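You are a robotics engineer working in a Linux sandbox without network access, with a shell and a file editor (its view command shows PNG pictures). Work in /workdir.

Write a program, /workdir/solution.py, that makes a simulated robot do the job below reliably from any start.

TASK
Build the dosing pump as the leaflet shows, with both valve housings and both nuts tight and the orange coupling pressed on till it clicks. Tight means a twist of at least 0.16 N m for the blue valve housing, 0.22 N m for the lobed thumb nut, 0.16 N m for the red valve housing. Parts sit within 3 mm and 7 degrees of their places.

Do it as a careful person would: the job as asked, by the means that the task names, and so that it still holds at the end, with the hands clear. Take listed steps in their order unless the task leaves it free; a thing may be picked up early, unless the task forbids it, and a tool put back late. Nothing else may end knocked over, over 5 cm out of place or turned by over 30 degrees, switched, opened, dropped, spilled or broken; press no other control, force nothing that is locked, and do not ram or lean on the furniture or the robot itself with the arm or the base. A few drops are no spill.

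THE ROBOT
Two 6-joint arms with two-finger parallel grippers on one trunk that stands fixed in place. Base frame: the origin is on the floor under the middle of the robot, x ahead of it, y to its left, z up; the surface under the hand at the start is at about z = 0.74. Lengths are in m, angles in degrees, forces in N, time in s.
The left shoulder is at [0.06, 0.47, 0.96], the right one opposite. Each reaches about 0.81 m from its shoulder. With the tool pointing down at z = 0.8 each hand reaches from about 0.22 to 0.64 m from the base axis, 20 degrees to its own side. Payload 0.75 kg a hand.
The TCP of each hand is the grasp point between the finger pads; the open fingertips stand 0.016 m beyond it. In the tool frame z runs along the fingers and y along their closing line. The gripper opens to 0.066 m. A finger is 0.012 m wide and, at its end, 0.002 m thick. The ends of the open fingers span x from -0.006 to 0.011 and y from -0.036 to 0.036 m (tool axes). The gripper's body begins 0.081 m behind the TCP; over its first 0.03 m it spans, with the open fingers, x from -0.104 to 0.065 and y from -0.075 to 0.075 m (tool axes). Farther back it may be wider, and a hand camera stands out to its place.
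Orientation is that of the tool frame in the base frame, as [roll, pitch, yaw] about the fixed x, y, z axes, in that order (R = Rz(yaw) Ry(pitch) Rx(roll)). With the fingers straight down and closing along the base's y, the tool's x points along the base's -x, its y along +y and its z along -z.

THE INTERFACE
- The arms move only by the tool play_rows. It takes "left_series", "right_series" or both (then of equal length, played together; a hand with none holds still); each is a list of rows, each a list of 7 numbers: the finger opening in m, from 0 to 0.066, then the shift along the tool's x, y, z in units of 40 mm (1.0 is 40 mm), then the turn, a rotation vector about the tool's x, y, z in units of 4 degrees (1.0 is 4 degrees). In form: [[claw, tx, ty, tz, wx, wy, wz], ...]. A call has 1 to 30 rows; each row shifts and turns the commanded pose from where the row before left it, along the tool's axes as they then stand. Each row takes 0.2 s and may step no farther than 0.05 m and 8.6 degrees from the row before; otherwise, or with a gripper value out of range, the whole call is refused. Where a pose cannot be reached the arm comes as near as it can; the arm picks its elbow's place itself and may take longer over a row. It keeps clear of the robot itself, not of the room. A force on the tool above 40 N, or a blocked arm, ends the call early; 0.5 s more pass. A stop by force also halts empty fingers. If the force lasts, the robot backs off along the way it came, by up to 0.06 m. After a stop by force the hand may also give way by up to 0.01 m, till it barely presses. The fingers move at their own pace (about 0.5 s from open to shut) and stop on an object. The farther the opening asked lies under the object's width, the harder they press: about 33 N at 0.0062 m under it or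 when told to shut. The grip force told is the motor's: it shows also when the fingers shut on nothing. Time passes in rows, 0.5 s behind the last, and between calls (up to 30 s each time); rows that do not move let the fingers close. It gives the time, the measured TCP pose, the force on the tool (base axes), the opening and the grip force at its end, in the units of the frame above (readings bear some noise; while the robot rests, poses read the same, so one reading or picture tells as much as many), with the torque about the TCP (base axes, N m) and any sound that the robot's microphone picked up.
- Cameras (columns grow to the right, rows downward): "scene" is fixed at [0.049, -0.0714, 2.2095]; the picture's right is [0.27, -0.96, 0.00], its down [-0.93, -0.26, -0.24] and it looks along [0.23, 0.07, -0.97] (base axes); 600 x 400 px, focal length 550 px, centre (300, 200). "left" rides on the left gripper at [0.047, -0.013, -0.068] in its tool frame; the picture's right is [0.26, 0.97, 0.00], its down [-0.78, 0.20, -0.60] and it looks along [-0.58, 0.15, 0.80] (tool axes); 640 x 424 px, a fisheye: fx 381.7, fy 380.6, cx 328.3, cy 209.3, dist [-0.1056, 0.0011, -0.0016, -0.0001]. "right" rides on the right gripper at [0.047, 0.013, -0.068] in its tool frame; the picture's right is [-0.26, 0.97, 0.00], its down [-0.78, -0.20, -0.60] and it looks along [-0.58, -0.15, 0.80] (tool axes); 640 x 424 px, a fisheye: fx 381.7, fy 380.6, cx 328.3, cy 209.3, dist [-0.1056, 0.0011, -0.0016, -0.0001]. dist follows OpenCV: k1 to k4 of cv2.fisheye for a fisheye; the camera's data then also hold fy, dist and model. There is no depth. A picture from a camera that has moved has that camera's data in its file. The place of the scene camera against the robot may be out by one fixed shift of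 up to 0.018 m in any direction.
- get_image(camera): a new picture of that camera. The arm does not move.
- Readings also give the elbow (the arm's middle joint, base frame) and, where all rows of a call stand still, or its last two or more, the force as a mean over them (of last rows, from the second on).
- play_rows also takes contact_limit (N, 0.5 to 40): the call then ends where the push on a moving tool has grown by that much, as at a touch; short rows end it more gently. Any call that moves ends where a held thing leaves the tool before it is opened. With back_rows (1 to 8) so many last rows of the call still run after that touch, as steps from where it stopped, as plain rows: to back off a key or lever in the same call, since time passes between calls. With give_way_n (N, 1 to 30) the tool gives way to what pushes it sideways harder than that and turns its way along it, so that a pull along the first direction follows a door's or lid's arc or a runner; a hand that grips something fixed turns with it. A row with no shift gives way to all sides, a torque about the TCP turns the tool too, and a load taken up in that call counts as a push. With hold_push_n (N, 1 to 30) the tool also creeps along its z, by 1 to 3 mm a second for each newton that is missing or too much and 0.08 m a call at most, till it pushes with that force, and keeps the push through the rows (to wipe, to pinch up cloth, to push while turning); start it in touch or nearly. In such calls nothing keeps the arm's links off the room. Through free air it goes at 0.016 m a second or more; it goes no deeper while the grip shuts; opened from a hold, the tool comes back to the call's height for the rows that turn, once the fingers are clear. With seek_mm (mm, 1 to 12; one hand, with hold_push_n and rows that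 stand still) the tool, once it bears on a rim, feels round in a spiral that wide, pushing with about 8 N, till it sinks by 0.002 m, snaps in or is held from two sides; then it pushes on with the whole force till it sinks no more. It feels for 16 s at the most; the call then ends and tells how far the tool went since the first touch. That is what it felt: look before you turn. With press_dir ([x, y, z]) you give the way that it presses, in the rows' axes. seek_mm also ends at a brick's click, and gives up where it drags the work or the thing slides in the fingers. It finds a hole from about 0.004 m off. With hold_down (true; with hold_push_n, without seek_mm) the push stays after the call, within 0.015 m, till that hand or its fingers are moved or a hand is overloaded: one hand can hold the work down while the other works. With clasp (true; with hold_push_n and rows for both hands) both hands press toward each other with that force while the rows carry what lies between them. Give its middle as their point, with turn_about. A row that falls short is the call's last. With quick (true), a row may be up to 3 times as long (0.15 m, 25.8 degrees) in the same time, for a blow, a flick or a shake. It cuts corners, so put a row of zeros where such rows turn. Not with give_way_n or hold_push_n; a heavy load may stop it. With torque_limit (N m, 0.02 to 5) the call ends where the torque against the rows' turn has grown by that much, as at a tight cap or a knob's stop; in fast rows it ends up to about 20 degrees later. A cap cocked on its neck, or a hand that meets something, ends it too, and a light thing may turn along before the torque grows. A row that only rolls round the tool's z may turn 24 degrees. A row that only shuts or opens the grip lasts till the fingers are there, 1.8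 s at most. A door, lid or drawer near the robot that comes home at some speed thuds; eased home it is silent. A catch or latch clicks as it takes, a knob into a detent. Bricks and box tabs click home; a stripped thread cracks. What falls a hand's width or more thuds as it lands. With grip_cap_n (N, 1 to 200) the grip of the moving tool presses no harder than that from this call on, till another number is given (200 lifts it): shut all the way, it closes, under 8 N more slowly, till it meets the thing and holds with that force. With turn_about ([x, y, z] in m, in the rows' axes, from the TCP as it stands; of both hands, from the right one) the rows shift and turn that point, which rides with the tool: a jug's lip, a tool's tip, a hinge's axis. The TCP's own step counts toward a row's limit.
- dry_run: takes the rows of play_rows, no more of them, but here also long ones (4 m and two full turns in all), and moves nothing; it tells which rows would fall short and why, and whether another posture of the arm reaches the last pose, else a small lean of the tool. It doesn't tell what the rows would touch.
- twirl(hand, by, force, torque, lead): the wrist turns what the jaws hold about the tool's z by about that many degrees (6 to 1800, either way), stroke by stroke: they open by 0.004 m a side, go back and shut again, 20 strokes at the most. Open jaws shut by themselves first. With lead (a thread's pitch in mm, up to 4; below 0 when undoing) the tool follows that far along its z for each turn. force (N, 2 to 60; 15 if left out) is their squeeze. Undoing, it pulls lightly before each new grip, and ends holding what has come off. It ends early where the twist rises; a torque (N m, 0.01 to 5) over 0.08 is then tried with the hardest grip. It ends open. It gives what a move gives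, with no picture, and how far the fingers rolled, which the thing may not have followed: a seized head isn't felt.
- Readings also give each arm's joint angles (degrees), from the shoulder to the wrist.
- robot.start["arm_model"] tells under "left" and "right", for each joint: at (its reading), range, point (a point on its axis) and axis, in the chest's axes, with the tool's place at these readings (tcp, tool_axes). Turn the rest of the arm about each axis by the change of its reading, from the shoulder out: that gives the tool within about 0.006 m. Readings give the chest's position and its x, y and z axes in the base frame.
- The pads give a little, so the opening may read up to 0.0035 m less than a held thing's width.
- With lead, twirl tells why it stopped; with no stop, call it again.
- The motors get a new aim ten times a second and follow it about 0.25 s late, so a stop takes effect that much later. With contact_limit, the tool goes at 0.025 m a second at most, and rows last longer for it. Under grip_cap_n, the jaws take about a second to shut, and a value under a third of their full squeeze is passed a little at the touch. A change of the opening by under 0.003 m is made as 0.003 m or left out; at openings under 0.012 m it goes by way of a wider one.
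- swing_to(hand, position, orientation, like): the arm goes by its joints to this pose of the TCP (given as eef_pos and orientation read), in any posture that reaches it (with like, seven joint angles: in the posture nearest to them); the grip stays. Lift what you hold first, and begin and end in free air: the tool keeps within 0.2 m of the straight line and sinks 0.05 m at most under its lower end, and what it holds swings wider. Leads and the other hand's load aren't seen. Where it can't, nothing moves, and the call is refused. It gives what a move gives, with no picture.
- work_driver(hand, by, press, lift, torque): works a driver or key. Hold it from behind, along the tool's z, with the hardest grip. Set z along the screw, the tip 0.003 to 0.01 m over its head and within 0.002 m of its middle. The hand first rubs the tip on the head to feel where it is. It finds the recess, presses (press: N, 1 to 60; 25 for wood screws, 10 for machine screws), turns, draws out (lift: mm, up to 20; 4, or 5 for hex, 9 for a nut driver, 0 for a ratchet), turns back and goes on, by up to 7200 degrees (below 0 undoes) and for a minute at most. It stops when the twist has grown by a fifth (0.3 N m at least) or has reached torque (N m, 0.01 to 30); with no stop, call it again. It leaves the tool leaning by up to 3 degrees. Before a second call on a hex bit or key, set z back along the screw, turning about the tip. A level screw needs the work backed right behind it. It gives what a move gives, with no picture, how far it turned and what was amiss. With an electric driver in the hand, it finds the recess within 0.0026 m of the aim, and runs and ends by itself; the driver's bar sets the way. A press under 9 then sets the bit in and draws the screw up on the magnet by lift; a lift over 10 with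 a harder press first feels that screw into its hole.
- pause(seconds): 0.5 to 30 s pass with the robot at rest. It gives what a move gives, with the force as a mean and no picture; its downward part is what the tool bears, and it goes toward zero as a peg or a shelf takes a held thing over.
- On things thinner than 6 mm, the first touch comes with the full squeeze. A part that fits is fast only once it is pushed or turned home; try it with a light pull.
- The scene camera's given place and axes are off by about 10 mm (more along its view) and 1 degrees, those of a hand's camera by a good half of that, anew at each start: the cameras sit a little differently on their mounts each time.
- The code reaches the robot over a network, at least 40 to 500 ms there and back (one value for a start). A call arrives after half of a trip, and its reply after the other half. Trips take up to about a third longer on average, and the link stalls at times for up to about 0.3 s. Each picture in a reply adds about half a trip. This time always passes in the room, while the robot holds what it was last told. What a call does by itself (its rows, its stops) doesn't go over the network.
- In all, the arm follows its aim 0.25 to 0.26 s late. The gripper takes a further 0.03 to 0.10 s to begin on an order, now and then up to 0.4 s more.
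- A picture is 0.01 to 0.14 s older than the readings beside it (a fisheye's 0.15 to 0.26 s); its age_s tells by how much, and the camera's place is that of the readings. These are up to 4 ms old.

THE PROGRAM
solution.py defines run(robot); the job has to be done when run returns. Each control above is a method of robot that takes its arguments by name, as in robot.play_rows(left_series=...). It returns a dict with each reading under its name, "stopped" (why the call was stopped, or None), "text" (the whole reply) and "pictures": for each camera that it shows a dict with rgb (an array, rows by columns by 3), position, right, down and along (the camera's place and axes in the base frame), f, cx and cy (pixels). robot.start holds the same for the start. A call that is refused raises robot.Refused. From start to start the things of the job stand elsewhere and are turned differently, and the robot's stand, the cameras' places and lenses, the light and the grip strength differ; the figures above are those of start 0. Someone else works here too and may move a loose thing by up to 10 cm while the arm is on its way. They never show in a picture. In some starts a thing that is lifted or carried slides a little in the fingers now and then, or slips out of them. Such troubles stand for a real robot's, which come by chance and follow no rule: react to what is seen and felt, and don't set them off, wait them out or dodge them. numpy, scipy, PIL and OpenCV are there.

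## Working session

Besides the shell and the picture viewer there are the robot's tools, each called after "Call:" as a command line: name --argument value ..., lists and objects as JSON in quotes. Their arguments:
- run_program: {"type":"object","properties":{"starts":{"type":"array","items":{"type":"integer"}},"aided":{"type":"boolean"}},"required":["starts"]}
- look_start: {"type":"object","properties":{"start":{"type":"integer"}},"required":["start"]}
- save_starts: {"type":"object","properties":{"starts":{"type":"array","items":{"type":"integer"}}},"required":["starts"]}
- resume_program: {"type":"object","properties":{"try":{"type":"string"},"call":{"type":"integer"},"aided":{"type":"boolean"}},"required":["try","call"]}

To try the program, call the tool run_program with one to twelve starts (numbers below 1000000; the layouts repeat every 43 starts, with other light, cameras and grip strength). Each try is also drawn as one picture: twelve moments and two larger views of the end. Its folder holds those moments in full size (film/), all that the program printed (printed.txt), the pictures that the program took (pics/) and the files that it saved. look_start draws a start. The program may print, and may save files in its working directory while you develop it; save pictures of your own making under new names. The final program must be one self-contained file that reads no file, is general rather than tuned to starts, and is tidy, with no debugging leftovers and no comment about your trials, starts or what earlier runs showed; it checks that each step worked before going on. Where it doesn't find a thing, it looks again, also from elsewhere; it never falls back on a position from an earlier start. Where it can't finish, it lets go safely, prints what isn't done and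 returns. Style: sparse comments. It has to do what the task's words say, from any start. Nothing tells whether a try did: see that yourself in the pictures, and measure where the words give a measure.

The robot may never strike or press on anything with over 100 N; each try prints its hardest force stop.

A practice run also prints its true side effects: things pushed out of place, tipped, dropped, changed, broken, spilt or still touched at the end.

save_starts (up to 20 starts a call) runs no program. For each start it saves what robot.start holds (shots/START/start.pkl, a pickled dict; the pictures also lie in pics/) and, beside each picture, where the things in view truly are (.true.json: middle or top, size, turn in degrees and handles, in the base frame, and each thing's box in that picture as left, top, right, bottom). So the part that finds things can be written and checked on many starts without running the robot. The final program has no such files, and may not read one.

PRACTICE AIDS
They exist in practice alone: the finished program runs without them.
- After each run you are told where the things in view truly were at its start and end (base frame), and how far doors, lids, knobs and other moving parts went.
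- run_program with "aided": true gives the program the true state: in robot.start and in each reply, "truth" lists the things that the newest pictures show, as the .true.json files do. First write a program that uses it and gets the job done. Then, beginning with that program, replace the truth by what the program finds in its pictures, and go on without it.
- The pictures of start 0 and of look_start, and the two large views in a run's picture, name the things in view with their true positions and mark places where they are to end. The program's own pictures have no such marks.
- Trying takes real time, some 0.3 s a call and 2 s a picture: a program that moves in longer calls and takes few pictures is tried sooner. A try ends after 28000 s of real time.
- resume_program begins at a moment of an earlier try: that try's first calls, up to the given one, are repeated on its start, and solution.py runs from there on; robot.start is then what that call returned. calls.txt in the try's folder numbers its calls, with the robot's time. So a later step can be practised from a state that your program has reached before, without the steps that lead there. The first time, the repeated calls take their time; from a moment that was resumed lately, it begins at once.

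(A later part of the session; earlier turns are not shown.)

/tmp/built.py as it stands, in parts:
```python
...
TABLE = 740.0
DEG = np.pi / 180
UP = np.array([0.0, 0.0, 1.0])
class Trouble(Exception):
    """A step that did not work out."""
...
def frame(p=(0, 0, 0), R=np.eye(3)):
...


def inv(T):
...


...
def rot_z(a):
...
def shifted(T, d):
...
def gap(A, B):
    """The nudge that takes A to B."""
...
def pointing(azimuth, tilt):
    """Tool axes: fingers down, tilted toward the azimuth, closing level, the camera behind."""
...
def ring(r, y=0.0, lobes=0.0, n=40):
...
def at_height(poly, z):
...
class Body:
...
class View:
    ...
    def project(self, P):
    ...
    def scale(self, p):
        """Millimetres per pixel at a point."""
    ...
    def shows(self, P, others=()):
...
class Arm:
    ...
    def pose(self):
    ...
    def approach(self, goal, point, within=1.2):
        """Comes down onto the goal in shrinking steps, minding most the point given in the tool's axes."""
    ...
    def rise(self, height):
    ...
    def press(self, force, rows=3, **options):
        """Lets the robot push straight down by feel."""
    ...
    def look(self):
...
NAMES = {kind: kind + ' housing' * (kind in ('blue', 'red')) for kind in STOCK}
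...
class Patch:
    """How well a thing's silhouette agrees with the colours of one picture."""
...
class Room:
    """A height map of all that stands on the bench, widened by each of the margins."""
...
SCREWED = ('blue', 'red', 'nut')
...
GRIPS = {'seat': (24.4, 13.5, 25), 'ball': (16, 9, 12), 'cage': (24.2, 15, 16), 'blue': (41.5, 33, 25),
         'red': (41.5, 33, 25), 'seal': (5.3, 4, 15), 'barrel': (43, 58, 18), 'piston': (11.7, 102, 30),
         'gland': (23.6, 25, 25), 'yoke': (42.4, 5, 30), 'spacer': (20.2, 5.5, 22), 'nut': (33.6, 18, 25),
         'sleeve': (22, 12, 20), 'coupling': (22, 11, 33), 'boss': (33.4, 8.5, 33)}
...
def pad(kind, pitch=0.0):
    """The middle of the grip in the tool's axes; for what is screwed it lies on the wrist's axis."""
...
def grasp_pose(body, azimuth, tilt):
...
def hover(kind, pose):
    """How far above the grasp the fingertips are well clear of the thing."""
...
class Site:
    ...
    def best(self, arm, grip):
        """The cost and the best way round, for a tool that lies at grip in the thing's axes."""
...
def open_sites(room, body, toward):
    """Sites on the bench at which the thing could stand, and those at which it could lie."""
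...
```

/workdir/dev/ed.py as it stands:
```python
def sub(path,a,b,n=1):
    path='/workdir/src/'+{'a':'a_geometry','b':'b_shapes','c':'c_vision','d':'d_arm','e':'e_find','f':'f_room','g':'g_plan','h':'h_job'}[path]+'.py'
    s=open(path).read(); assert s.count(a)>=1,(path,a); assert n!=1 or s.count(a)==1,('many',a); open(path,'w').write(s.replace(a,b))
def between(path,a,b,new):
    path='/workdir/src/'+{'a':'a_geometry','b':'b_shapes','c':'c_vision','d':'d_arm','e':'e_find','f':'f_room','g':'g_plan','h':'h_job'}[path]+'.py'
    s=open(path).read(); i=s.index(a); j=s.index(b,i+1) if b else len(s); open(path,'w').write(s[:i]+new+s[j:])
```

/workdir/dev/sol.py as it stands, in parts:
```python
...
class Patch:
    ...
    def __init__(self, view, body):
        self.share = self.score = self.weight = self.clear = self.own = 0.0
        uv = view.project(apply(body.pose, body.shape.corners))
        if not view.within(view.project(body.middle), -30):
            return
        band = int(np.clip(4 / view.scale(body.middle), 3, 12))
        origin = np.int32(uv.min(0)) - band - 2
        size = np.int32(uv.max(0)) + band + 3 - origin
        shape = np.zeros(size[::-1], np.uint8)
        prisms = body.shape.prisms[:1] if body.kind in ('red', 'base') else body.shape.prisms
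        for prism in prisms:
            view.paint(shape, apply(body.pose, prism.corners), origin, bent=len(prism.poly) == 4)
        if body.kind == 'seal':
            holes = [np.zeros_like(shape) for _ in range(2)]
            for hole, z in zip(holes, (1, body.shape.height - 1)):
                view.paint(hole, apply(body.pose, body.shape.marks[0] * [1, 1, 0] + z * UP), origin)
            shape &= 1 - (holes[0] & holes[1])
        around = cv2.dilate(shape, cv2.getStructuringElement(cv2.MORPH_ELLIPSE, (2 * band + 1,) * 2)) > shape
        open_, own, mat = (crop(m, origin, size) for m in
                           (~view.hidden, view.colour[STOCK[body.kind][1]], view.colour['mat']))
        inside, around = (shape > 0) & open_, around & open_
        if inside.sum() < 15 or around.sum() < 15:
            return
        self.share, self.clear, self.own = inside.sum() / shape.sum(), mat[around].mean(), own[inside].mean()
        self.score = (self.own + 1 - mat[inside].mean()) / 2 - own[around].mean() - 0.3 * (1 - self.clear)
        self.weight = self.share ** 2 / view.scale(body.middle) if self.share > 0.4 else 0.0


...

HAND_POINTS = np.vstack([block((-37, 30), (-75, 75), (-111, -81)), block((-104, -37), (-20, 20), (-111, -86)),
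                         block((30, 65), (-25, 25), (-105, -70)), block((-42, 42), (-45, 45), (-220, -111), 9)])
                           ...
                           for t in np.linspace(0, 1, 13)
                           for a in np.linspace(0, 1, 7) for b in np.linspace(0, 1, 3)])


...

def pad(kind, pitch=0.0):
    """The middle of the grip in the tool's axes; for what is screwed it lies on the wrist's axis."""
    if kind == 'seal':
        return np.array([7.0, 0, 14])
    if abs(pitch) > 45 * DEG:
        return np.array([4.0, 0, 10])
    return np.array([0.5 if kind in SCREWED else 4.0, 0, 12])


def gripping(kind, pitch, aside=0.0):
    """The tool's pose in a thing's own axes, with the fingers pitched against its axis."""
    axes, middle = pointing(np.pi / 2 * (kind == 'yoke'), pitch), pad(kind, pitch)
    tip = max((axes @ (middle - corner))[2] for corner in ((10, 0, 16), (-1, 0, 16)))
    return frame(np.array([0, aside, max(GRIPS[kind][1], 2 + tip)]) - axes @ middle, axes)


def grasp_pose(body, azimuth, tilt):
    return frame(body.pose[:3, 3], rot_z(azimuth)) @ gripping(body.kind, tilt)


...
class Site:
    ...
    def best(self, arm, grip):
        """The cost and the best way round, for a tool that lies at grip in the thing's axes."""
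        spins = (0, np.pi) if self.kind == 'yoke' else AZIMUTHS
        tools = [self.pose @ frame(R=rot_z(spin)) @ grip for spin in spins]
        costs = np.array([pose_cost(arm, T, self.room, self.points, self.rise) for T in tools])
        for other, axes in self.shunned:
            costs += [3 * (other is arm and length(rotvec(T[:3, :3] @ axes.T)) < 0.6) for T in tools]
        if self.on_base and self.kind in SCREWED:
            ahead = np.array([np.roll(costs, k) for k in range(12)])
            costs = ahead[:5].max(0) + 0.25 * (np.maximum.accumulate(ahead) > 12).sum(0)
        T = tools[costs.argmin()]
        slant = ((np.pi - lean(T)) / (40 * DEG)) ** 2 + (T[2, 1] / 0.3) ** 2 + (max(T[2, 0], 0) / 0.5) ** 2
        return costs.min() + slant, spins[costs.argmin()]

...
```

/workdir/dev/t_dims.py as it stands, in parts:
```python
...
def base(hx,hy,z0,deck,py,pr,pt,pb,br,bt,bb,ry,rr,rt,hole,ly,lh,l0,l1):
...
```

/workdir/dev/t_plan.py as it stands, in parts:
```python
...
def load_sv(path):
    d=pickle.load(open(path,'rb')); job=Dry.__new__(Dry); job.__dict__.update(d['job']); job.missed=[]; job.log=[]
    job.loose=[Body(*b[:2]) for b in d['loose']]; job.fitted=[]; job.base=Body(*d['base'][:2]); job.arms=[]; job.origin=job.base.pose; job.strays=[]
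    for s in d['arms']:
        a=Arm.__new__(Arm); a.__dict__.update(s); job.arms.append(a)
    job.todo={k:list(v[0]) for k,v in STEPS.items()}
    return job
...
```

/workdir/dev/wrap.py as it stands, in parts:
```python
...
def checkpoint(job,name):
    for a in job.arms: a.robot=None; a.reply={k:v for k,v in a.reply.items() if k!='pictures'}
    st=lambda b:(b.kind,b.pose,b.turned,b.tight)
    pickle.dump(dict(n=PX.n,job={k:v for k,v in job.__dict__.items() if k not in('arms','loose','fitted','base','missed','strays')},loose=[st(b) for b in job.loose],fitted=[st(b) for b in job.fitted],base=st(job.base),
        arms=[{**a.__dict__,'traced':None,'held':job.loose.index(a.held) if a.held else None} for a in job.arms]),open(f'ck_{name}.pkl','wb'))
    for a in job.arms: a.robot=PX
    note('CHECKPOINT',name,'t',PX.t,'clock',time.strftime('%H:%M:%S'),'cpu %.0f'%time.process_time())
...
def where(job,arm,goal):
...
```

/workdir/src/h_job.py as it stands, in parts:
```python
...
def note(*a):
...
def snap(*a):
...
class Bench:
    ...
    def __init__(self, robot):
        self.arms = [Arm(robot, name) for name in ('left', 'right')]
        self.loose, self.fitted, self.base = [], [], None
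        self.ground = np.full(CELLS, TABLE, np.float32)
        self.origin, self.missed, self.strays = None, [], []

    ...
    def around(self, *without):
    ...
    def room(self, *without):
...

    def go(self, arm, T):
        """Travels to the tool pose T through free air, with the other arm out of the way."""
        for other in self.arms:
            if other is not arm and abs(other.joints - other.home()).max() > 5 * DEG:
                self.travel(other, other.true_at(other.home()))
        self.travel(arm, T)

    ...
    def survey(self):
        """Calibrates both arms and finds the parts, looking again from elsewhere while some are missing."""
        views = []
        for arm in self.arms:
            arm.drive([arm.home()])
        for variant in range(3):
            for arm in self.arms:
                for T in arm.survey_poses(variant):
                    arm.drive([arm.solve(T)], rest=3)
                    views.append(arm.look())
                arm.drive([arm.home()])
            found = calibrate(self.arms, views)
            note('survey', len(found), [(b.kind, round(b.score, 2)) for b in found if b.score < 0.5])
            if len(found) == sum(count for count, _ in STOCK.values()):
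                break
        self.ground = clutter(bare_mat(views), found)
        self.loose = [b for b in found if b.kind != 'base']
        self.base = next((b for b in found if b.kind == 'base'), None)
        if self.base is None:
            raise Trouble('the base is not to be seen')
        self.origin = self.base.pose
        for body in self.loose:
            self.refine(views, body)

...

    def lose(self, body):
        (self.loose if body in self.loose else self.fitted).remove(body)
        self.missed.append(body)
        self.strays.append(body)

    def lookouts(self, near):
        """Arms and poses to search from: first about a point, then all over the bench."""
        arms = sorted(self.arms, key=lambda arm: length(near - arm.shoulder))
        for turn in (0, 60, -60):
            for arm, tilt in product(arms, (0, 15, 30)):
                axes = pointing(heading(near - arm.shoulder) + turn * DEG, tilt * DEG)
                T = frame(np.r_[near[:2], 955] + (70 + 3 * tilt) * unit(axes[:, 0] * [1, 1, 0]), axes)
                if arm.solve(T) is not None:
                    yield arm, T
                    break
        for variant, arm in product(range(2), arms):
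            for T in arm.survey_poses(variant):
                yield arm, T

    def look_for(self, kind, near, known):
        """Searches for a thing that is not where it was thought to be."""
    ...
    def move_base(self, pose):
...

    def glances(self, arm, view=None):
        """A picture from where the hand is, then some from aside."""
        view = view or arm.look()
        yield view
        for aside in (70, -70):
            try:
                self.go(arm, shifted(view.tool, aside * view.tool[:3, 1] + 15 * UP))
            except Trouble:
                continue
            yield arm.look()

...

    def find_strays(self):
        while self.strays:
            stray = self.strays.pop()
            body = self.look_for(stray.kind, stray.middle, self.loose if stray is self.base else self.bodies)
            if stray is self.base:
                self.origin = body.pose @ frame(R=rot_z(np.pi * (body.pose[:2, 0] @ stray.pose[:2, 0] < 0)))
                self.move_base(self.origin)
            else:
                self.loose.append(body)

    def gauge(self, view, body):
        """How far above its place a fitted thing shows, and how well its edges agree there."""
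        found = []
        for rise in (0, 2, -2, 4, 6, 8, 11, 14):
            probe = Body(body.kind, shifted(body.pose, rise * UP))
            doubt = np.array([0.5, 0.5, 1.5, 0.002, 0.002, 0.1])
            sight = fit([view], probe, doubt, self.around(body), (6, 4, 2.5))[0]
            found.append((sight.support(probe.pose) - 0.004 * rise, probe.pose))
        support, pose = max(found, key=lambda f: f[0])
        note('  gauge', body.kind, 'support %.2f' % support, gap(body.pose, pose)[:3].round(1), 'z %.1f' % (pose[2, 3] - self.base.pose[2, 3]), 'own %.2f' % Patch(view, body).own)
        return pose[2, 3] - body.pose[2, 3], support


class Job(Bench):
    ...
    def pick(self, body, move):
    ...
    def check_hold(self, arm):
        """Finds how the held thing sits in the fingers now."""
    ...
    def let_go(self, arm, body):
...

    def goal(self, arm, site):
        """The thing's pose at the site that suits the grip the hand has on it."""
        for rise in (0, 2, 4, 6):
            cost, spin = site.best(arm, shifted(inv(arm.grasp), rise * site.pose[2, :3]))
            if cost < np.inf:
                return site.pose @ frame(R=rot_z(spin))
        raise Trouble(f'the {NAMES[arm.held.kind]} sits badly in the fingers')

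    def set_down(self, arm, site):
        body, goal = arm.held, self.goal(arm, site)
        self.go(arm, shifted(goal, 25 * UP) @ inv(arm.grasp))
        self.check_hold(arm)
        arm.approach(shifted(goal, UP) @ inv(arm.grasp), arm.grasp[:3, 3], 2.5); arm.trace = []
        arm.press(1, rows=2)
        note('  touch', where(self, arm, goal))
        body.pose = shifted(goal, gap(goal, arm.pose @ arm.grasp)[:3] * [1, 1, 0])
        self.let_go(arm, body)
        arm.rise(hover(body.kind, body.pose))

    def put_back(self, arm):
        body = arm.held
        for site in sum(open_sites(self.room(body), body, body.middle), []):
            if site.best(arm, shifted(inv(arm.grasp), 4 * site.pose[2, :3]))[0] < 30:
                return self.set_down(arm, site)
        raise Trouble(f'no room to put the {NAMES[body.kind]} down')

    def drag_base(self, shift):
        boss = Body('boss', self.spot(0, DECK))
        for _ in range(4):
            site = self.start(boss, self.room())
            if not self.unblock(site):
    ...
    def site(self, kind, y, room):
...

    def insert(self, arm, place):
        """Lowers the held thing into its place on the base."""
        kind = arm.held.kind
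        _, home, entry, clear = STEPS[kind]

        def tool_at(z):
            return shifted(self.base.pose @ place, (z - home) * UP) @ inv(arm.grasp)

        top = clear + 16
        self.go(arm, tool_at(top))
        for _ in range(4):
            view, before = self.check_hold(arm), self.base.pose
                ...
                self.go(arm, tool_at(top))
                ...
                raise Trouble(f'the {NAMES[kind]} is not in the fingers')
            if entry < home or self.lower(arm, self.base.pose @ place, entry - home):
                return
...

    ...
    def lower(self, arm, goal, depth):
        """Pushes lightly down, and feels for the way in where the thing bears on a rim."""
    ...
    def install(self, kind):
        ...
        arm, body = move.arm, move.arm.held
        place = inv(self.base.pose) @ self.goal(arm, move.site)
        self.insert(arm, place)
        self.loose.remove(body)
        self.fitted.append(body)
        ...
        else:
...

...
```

View /tmp/a.png

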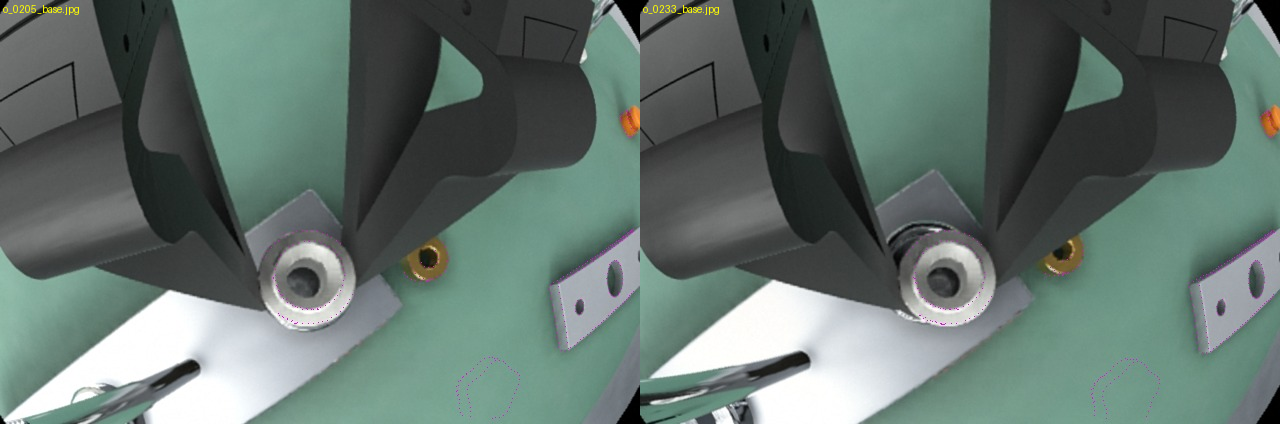

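```bash
cd /workdir/dev && cat > e_tmp.py <<'EOF'
from ed import *
sub('f',"""                           for a in np.linspace(0, 1, 7) for b in np.linspace(0, 1, 3)])
""","""                           for a in np.linspace(0, 1, 7) for b in np.linspace(0, 1, 3)] + [PAD_CORNERS])
""")
sub('f',"""HAND_POINTS = ""","""PAD_CORNERS = np.array([[-6, 0, 16], [11, 0, 16]])
HAND_POINTS = """)
between('g',"def pad(","def grasp_pose(",'''def pad(kind, pitch=0.0):
    """The middle of the grip in the tool's axes; for what is screwed it lies on the wrist's axis."""
    if kind == 'seal':
        return np.array([7.0 * (pitch >= 0), 0, 14])
    if abs(pitch) > 45 * DEG and kind in SCREWED:
        return np.array([4.0, 0, 10])
    return np.array([0.5 if kind in SCREWED else 4.0 if pitch >= 0 else 1.5, 0, 12])


def gripping(kind, pitch, aside=0.0):
    """The tool's pose in a thing's own axes, with the fingers pitched against its axis."""
    axes, middle = pointing(np.pi / 2 * (kind == 'yoke'), pitch), pad(kind, pitch)
    lowest = (9.5 if kind == 'seat' else 2) + ((middle - PAD_CORNERS) @ axes[2]).max()
    return frame(np.array([0, aside, max(GRIPS[kind][1], lowest)]) - axes @ middle, axes)


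''')
sub('g',"(max(T[2, 0], 0) / 0.5) ** 2","(max(T[2, 0], 0) / 0.4) ** 2")
between('h',"    def goal(self, arm, site):","    def put_back(",'''    def goal(self, arm, site):
        """The thing's pose at the site that suits the hand's grip on it, and how far short of it the fingers get."""
        for short in (0, 1.5, 3, 4.5, 6):
            cost, spin = site.best(arm, shifted(inv(arm.grasp), short * site.pose[2, :3]))
            if cost < np.inf:
                return site.pose @ frame(R=rot_z(spin)), short
        raise Trouble(f'the {NAMES[arm.held.kind]} sits badly in the fingers')

    def set_down(self, arm, site):
        body, (goal, _) = arm.held, self.goal(arm, site)
        self.go(arm, shifted(goal, 25 * UP) @ inv(arm.grasp))
        view, there = self.check_hold(arm), Body(body.kind, goal)
        P = np.vstack([at_height(ring(r) + there.middle[:2], TABLE) for r in np.arange(6, body.shape.radius + 14, 4)])
        bare = view.pick(view.colour['mat'], view.project(P[view.shows(P, self.bodies)]))
        note('  bare %.2f of %d' % (bare.mean() if len(bare) else -1, len(bare)))
        if (~bare).sum() < 0.2 * len(bare) + 8:
            arm.approach(shifted(goal, UP) @ inv(arm.grasp), arm.grasp[:3, 3], 2.5); arm.trace = []
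            arm.press(1, rows=3)
        note('  touch', where(self, arm, goal))
        off = gap(goal, arm.pose @ arm.grasp)[:3]
        if off[2] > 6:
            snap('taken', view, self.bodies)
            self.taken.append(there)
            arm.rise(25)
            raise Trouble(f'the place for the {NAMES[body.kind]} is not free')
        body.pose = shifted(goal, off * [1, 1, 0])
        self.let_go(arm, body)
        arm.rise(hover(body.kind, body.pose))

''')
sub('h',"open_sites(self.room(body), body, body.middle)","open_sites(Room(self.ground, self.around(body) + self.taken), body, body.middle)")
sub('h',"self.origin, self.missed, self.strays = None, [], []","self.origin, self.missed, self.strays, self.taken = None, [], [], []")
sub('h',"""    def go(self, arm, T):""","""    def look(self, arm):
        \"\"\"A picture; things whose places show bare in it are noted as strays.\"\"\"
        view = arm.look()
        for body in self.loose:
            if body is not arm.held and body not in self.strays and Patch(view, body).gone:
                note('  STRAY', body.kind, body.middle.round()); snap('stray', view, self.bodies)
                self.strays.append(body)
        return view

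    def go(self, arm, T):""")
s=open('/workdir/src/h_job.py').read()
i=s.index('    def glances(')
s=s[:i]+s[i:].replace('arm.look()','self.look(arm)')
open('/workdir/src/h_job.py','w').write(s)
sub('e',"self.share = self.score = self.weight = self.clear = self.own = 0.0","self.share = self.score = self.weight = self.clear = self.own = 0.0\n        self.gone = False")
sub('e',"""        self.weight = self.share ** 2""","""        self.gone = min(self.share, self.clear, mat[inside].mean()) > 0.93 and view.scale(body.middle) < 0.9
        self.weight = self.share ** 2""")
between('h',"    def lose(self","    def lookouts(",'''    def lose(self, body):
        self.missed.append(body)
        self.loose, self.fitted = ([b for b in group if b is not body] for group in (self.loose, self.fitted))
        self.strays += [body] * (body not in self.strays)

''')
between('h',"    def find_strays(self","    def gauge(",'''    def find_strays(self):
        self.taken, self.strays = [], [b for b in self.strays if b not in self.fitted]
        self.loose = [b for b in self.loose if b not in self.strays]
        while self.strays:
            stray = self.strays.pop()
            body = self.look_for(stray.kind, stray.middle, self.loose if stray is self.base else self.bodies)
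            if stray is self.base:
                self.origin = body.pose @ frame(R=rot_z(np.pi * (body.pose[:2, 0] @ stray.pose[:2, 0] < 0)))
                self.move_base(self.origin)
            else:
                self.loose.append(body)

''')
sub('h',"def insert(self, arm, place):","def insert(self, arm, place, short):")
sub('h',"self.lower(arm, self.base.pose @ place, entry - home)","self.lower(arm, shifted(self.base.pose @ place, short * UP), entry - home - short)")
sub('h',"""        place = inv(self.base.pose) @ self.goal(arm, move.site)
        self.insert(arm, place)
""","""        goal, short = self.goal(arm, move.site)
        place = inv(self.base.pose) @ goal; note('  short', short)
        self.insert(arm, place, short)
""")
s=open('wrap.py').read()
s=s.replace("'missed','strays')}","'missed','strays','taken')}").replace("job.strays=[]","job.strays=[]; job.taken=[]")
open('wrap.py','w').write(s)
EOF
python3 e_tmp.py && ./build.sh && (python3 t_plan.py 7 11 1 8 > /tmp/p1.txt 2>&1 & python3 t_plan.py 10 9 5 6 > /tmp/p2.txt 2>&1; wait; cat /tmp/p1.txt /tmp/p2.txt)
```

```text
7 [461. -29.] 33s piston*R11/0 DRAG[-25. -25.]r13 ball*R14/36 seatL5/22 seatR6/22 ballR4/14 ballL5/22 cageR6/0 cageL8/0 blueL7/14 (l7:105) red*L18/58 redR7/22 (r7:100) sealL11/43 barrelL7/22 pistonR4/22 glandR6/14 yokeR8/-14 spacerR5/7 spacerR9/22 nutR3/7 (r0:240) nutL7/36 (l14:120) sleeveR8/22 couplingR6/14 (r14)
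11 [409.  48.] 49s spacer*L13/-14 barrel*L10/0 DRAG[-20.   0.]r12 coupling*L10/14 seatR4/22 seatL5/14 ballL4/14 ballL11/22 cageL7/-14 cageL10/22 blueL7/14 (l7:105) red~L24/-94 red*L17/-43 redR7/22 (r7:100) sealL11/47 barrelL3/0 pistonR5/22 glandL6/7 yokeR10/-22 spacerL5/0 spacerR9/29 nutR4/14 (l7:150) nut*R10/0 nutL3/0 (l0:240) sleeveR9/22 couplingL6/7 (l0)
1 [524.   6.] 29s sleeve*L15/43 seatL4/22 seatR4/22 ballR4/14 ballL4/14 cageL8/7 cage*L14/0 cageR8/-14 blueL8/14 (l7:100) red*L18/54 redR8/22 (r7:100) sealL11/43 barrelL8/29 pistonL5/36 glandR10/43 yokeR12/43 spacerR6/22 spacerR12/43 nutR6/29 (r22:100) nut*R13/0 nutL6/22 (l22:110) sleeveL11/36 couplingR7/29 (l29)
8 [486.  -0.] 32s seatL4/22 seatR8/43 ballL3/14 ball*L10/14 ballR4/14 cageL8/-14 cageL14/47 blueL7/14 (l7:105) red~L24/-94 red*R16/58 redR7/14 (r7:100) sealL10/47 barrelL7/22 pistonR5/29 glandR8/29 yokeR9/29 spacerR6/14 spacerL12/36 nutR5/22 (r14:130) nut*R12/7 nutL6/22 (l14:130) sleeveR13/29 couplingR6/22 (r22)
10 [486. -98.] 38s red~L23/-101 barrel*L10/7 seatR4/22 seatL4/22 ballL4/22 ballR5/14 cageR6/0 cageL15/50 blueL9/22 (l14:70) red*L17/58 redR7/14 (r7:100) sealL12/50 barrelR3/0 pistonR3/7 glandR5/7 yokeR6/7 spacerR6/0 spacerR6/14 nutR3/0 (r0:240) nutR6/22 (r14:140) sleeve*L16/43 sleeveR8/7 couplingR5/7 (r7)
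9 [ 476. -200.] 28s seatR5/22 seatL6/36 ballR4/14 ball*L11/22 ballR4/14 cageR6/0 cageR9/14 blueL13/43 (r7:40) redR16/58 (r7:100) sealR12/50 barrel*L10/0 barrelR3/0 pistonR3/0 glandR5/0 yokeR6/0 spacerR5/0 spacerR6/0 nutR3/0 (r0:240) nutR4/22 (r0:240) sleeveR8/0 couplingR5/0 (r0)
5 [483. -51.] 27s seatR4/22 seatL4/22 ballR4/14 ball*L13/36 ballL3/14 cageR6/0 cageL8/7 blueL8/14 (l7:100) red*L17/58 redR7/22 (r7:100) sealL10/47 barrelL8/36 pistonR4/14 glandR7/14 yokeR7/22 spacerR12/36 spacerR14/43 nutR3/7 (r0:240) nutR11/22 (l22:80) sleeveR6/14 couplingR11/47 (r14)
6 [427. -51.] 29s sleeve*R11/29 seatL4/22 seatR6/22 ballL4/14 ball*L10/0 ballR4/14 cageR9/22 cageL9/29 blueL7/22 (l7:100) red*L17/50 redR7/22 (r7:110) sealL11/47 barrelL7/22 pistonR3/7 glandR6/7 yokeR5/7 spacerR5/0 spacerR7/-14 nutR4/7 (r0:240) nutR5/22 (r7:120) sleeveR6/7 couplingR5/7 (r0)
```

```bash
cd /workdir; ls; ls dev src; wc -l src/*; cat dev/build.sh; cat dev/m.py; cat dev/wrap.py
```

```text
dev
pics
runs
shots
solution.py
src
src_034
start0
dev:
ba0.py
ba1.py
ba2.py
ba3.py
base.py
build.sh
cases034.pkl
col.py
deadline
e1.py
e2.py
e_tmp.py
ed.py
exp1.py
exp2.py
exp3.py
exp4.py
exp5.py
exp6.py
exp7.py
fake.py
fit0.py
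geo.py
jumps.py
lg.sh
m.py
m2.py
mkset.py
mont.py
offline.py
plot.py
r_base.py
resurvey.py
sol.py
sv1.pkl
sv10.pkl
sv11.pkl
sv12.pkl
sv2.pkl
sv3.pkl
sv4.pkl
sv5.pkl
sv6.pkl
sv7.pkl
sv8.pkl
sv9.pkl
t_base.py
t_cov.py
t_dims.py
t_find.py
t_look.py
t_plan.py
t_prof.py
t_shape.py
t_side.py
t_syn.py
t_tmp.py
tr.py
v1.py
v2.py
v_base.py
wrap.py
x1.py

src:
a_geometry.py
b_shapes.py
c_vision.py
d_arm.py
e_find.py
f_room.py
g_plan.py
h_job.py
  111 src/a_geometry.py
  149 src/b_shapes.py
  269 src/c_vision.py
  309 src/d_arm.py
  231 src/e_find.py
  135 src/f_room.py
  210 src/g_plan.py
  720 src/h_job.py
 2134 total
#!/bin/bash
# usage: build.sh [extra files...]
cd /workdir; cat src/*.py "$@" > /tmp/built.py && python3 -m py_compile /tmp/built.py && cp /tmp/built.py solution.py && cat src/*.py > dev/sol.py
def run(robot):
    main(fresh(robot))
import pickle,os,json,time
np.set_printoptions(precision=2,suppress=True,linewidth=200)
LOG=open('log.txt','w')
class Proxy:
    def __init__(s,r,n=0): s.r=r; s.n=n; s.start=r.start; s.Refused=r.Refused; s.t=0; s.truth=None
    def __getattr__(s,k):
        f=getattr(s.r,k)
        def g(**kw):
            if time.time()>DEADLINE: raise SystemExit('out of time')
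            s.n+=1; out=f(**kw); s.t=out.get('t',s.t); s.truth=out.get('truth',s.truth)
            if k=='get_image' and s.truth: TR.write(json.dumps([s.n,s.t,s.truth])+'\n'); TR.flush()
            if k!='dry_run':
                odd=[l[:230] for l in out['text'].split('\n') if l and not l.startswith(('left_','right_','t:','chest','truth','left joints','right joints','stops so far')) and k!='get_image']
                if odd: note('    >>',k,{a:b for a,b in kw.items() if 'series' not in a},' | '.join(odd))
            return out
        return g
PX=None
DEADLINE=float(open('/workdir/dev/deadline').read())
TR=open('truth.jsonl','w')
def note(*a): print(f'{PX.n:4d}',*a,file=LOG,flush=True)
def checkpoint(job,name):
    for a in job.arms: a.robot=None; a.reply={k:v for k,v in a.reply.items() if k!='pictures'}
    st=lambda b:(b.kind,b.pose,b.turned,b.tight)
    pickle.dump(dict(n=PX.n,job={k:v for k,v in job.__dict__.items() if k not in('arms','loose','fitted','base','missed','strays','taken')},loose=[st(b) for b in job.loose],fitted=[st(b) for b in job.fitted],base=st(job.base),
        arms=[{**a.__dict__,'traced':None,'held':job.loose.index(a.held) if a.held else None} for a in job.arms]),open(f'ck_{name}.pkl','wb'))
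    for a in job.arms: a.robot=PX
    note('CHECKPOINT',name,'t',PX.t,'clock',time.strftime('%H:%M:%S'),'cpu %.0f'%time.process_time())
def mkbody(s):
    b=Body(*s[:2])
    if len(s)>2: b.turned,b.tight=s[2:]
    return b
def restore(robot,path,n=None):
    global PX
    d=pickle.load(open(path,'rb')); PX=Proxy(robot,n or d['n']); job=Job.__new__(Job); job.__dict__.update(d['job']); job.missed=[]; job.strays=[]; job.taken=[]
    job.loose=[mkbody(b) for b in d['loose']]; job.fitted=[mkbody(b) for b in d['fitted']]; job.base=mkbody(d['base']); job.arms=[]
    for s in d['arms']:
        a=Arm.__new__(Arm); a.__dict__.update(s); a.robot=PX; a.held=None if s['held'] is None else job.loose[s['held']]; job.arms.append(a)
    if 'todo' not in d['job']:
        job.todo={k:[y for y in s[0] if not any(b.kind==k and abs((inv(job.base.pose)@b.pose)[1,3]-y)<10 for b in job.fitted)] for k,s in STEPS.items()}
        for b in job.fitted:
            z=RESTS.get(b.kind,STEPS[b.kind][1]); b.pose=shifted(b.pose,(job.base.pose[2,3]+z-b.pose[2,3])*UP)
    return job
def fresh(robot):
    global PX
    PX=Proxy(robot); note('START clock',time.strftime('%H:%M:%S')); return Job(PX)
def where(job,arm,goal):
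    g=gap(goal,arm.pose@arm.grasp); return f'off {g[:3].round(1)} tilt {(g[3:]/DEG).round(1)} F {arm.force} t {PX.t}'
def draw(view,bodies):
    im=view.rgb.copy()
    for b in bodies:
        if not view.within(view.project(b.middle),-200): continue
        P,_=b.shape.outline(apply(inv(b.pose),view.eye),5*view.scale(b.middle)); P=apply(b.pose,P); P=P[view.shows(P,[x for x in bodies if x is not b])]
        for u in view.project(P): cv2.circle(im,tuple(np.int32(np.round(u))),0,(255,0,255),-1)
    return im
def snap(name,view,bodies): cv2.imwrite(f'o_{PX.n:04d}_{name}.jpg',draw(view,bodies)[::-1,::-1,::-1],[cv2.IMWRITE_JPEG_QUALITY,92])
LONG={'valve seat':'seat','valve ball':'ball','ball cage':'cage','brass spacer':'spacer','barrel seal':'seal','pump barrel':'barrel','pump piston':'piston','rod gland':'gland','pump yoke':'yoke','stroke sleeve':'sleeve','blue valve housing':'blue','red valve housing':'red','lobed thumb nut':'nut','rod coupling':'coupling','pump block':'base'}
def truth(job):
    if PX.truth:
        b=job.base.pose[:3,3]
        note('  TRUTH',*[f"{LONG.get(t['name'],t['name'])} {(np.array(t['centre'][:2])*1000-b[:2]).round()} z{t['foot_top_z'][0]*1000-740:.0f} t{t['tilt']};" for t in PX.truth if abs(t['centre'][0]*1000-b[0])<35 and abs(t['centre'][1]*1000-b[1])<135])
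SEEN=[0]
def stage(job,name):
    if PX.n>SEEN[0] and PX.t: truth(job); checkpoint(job,name)
    SEEN[0]=PX.n
```

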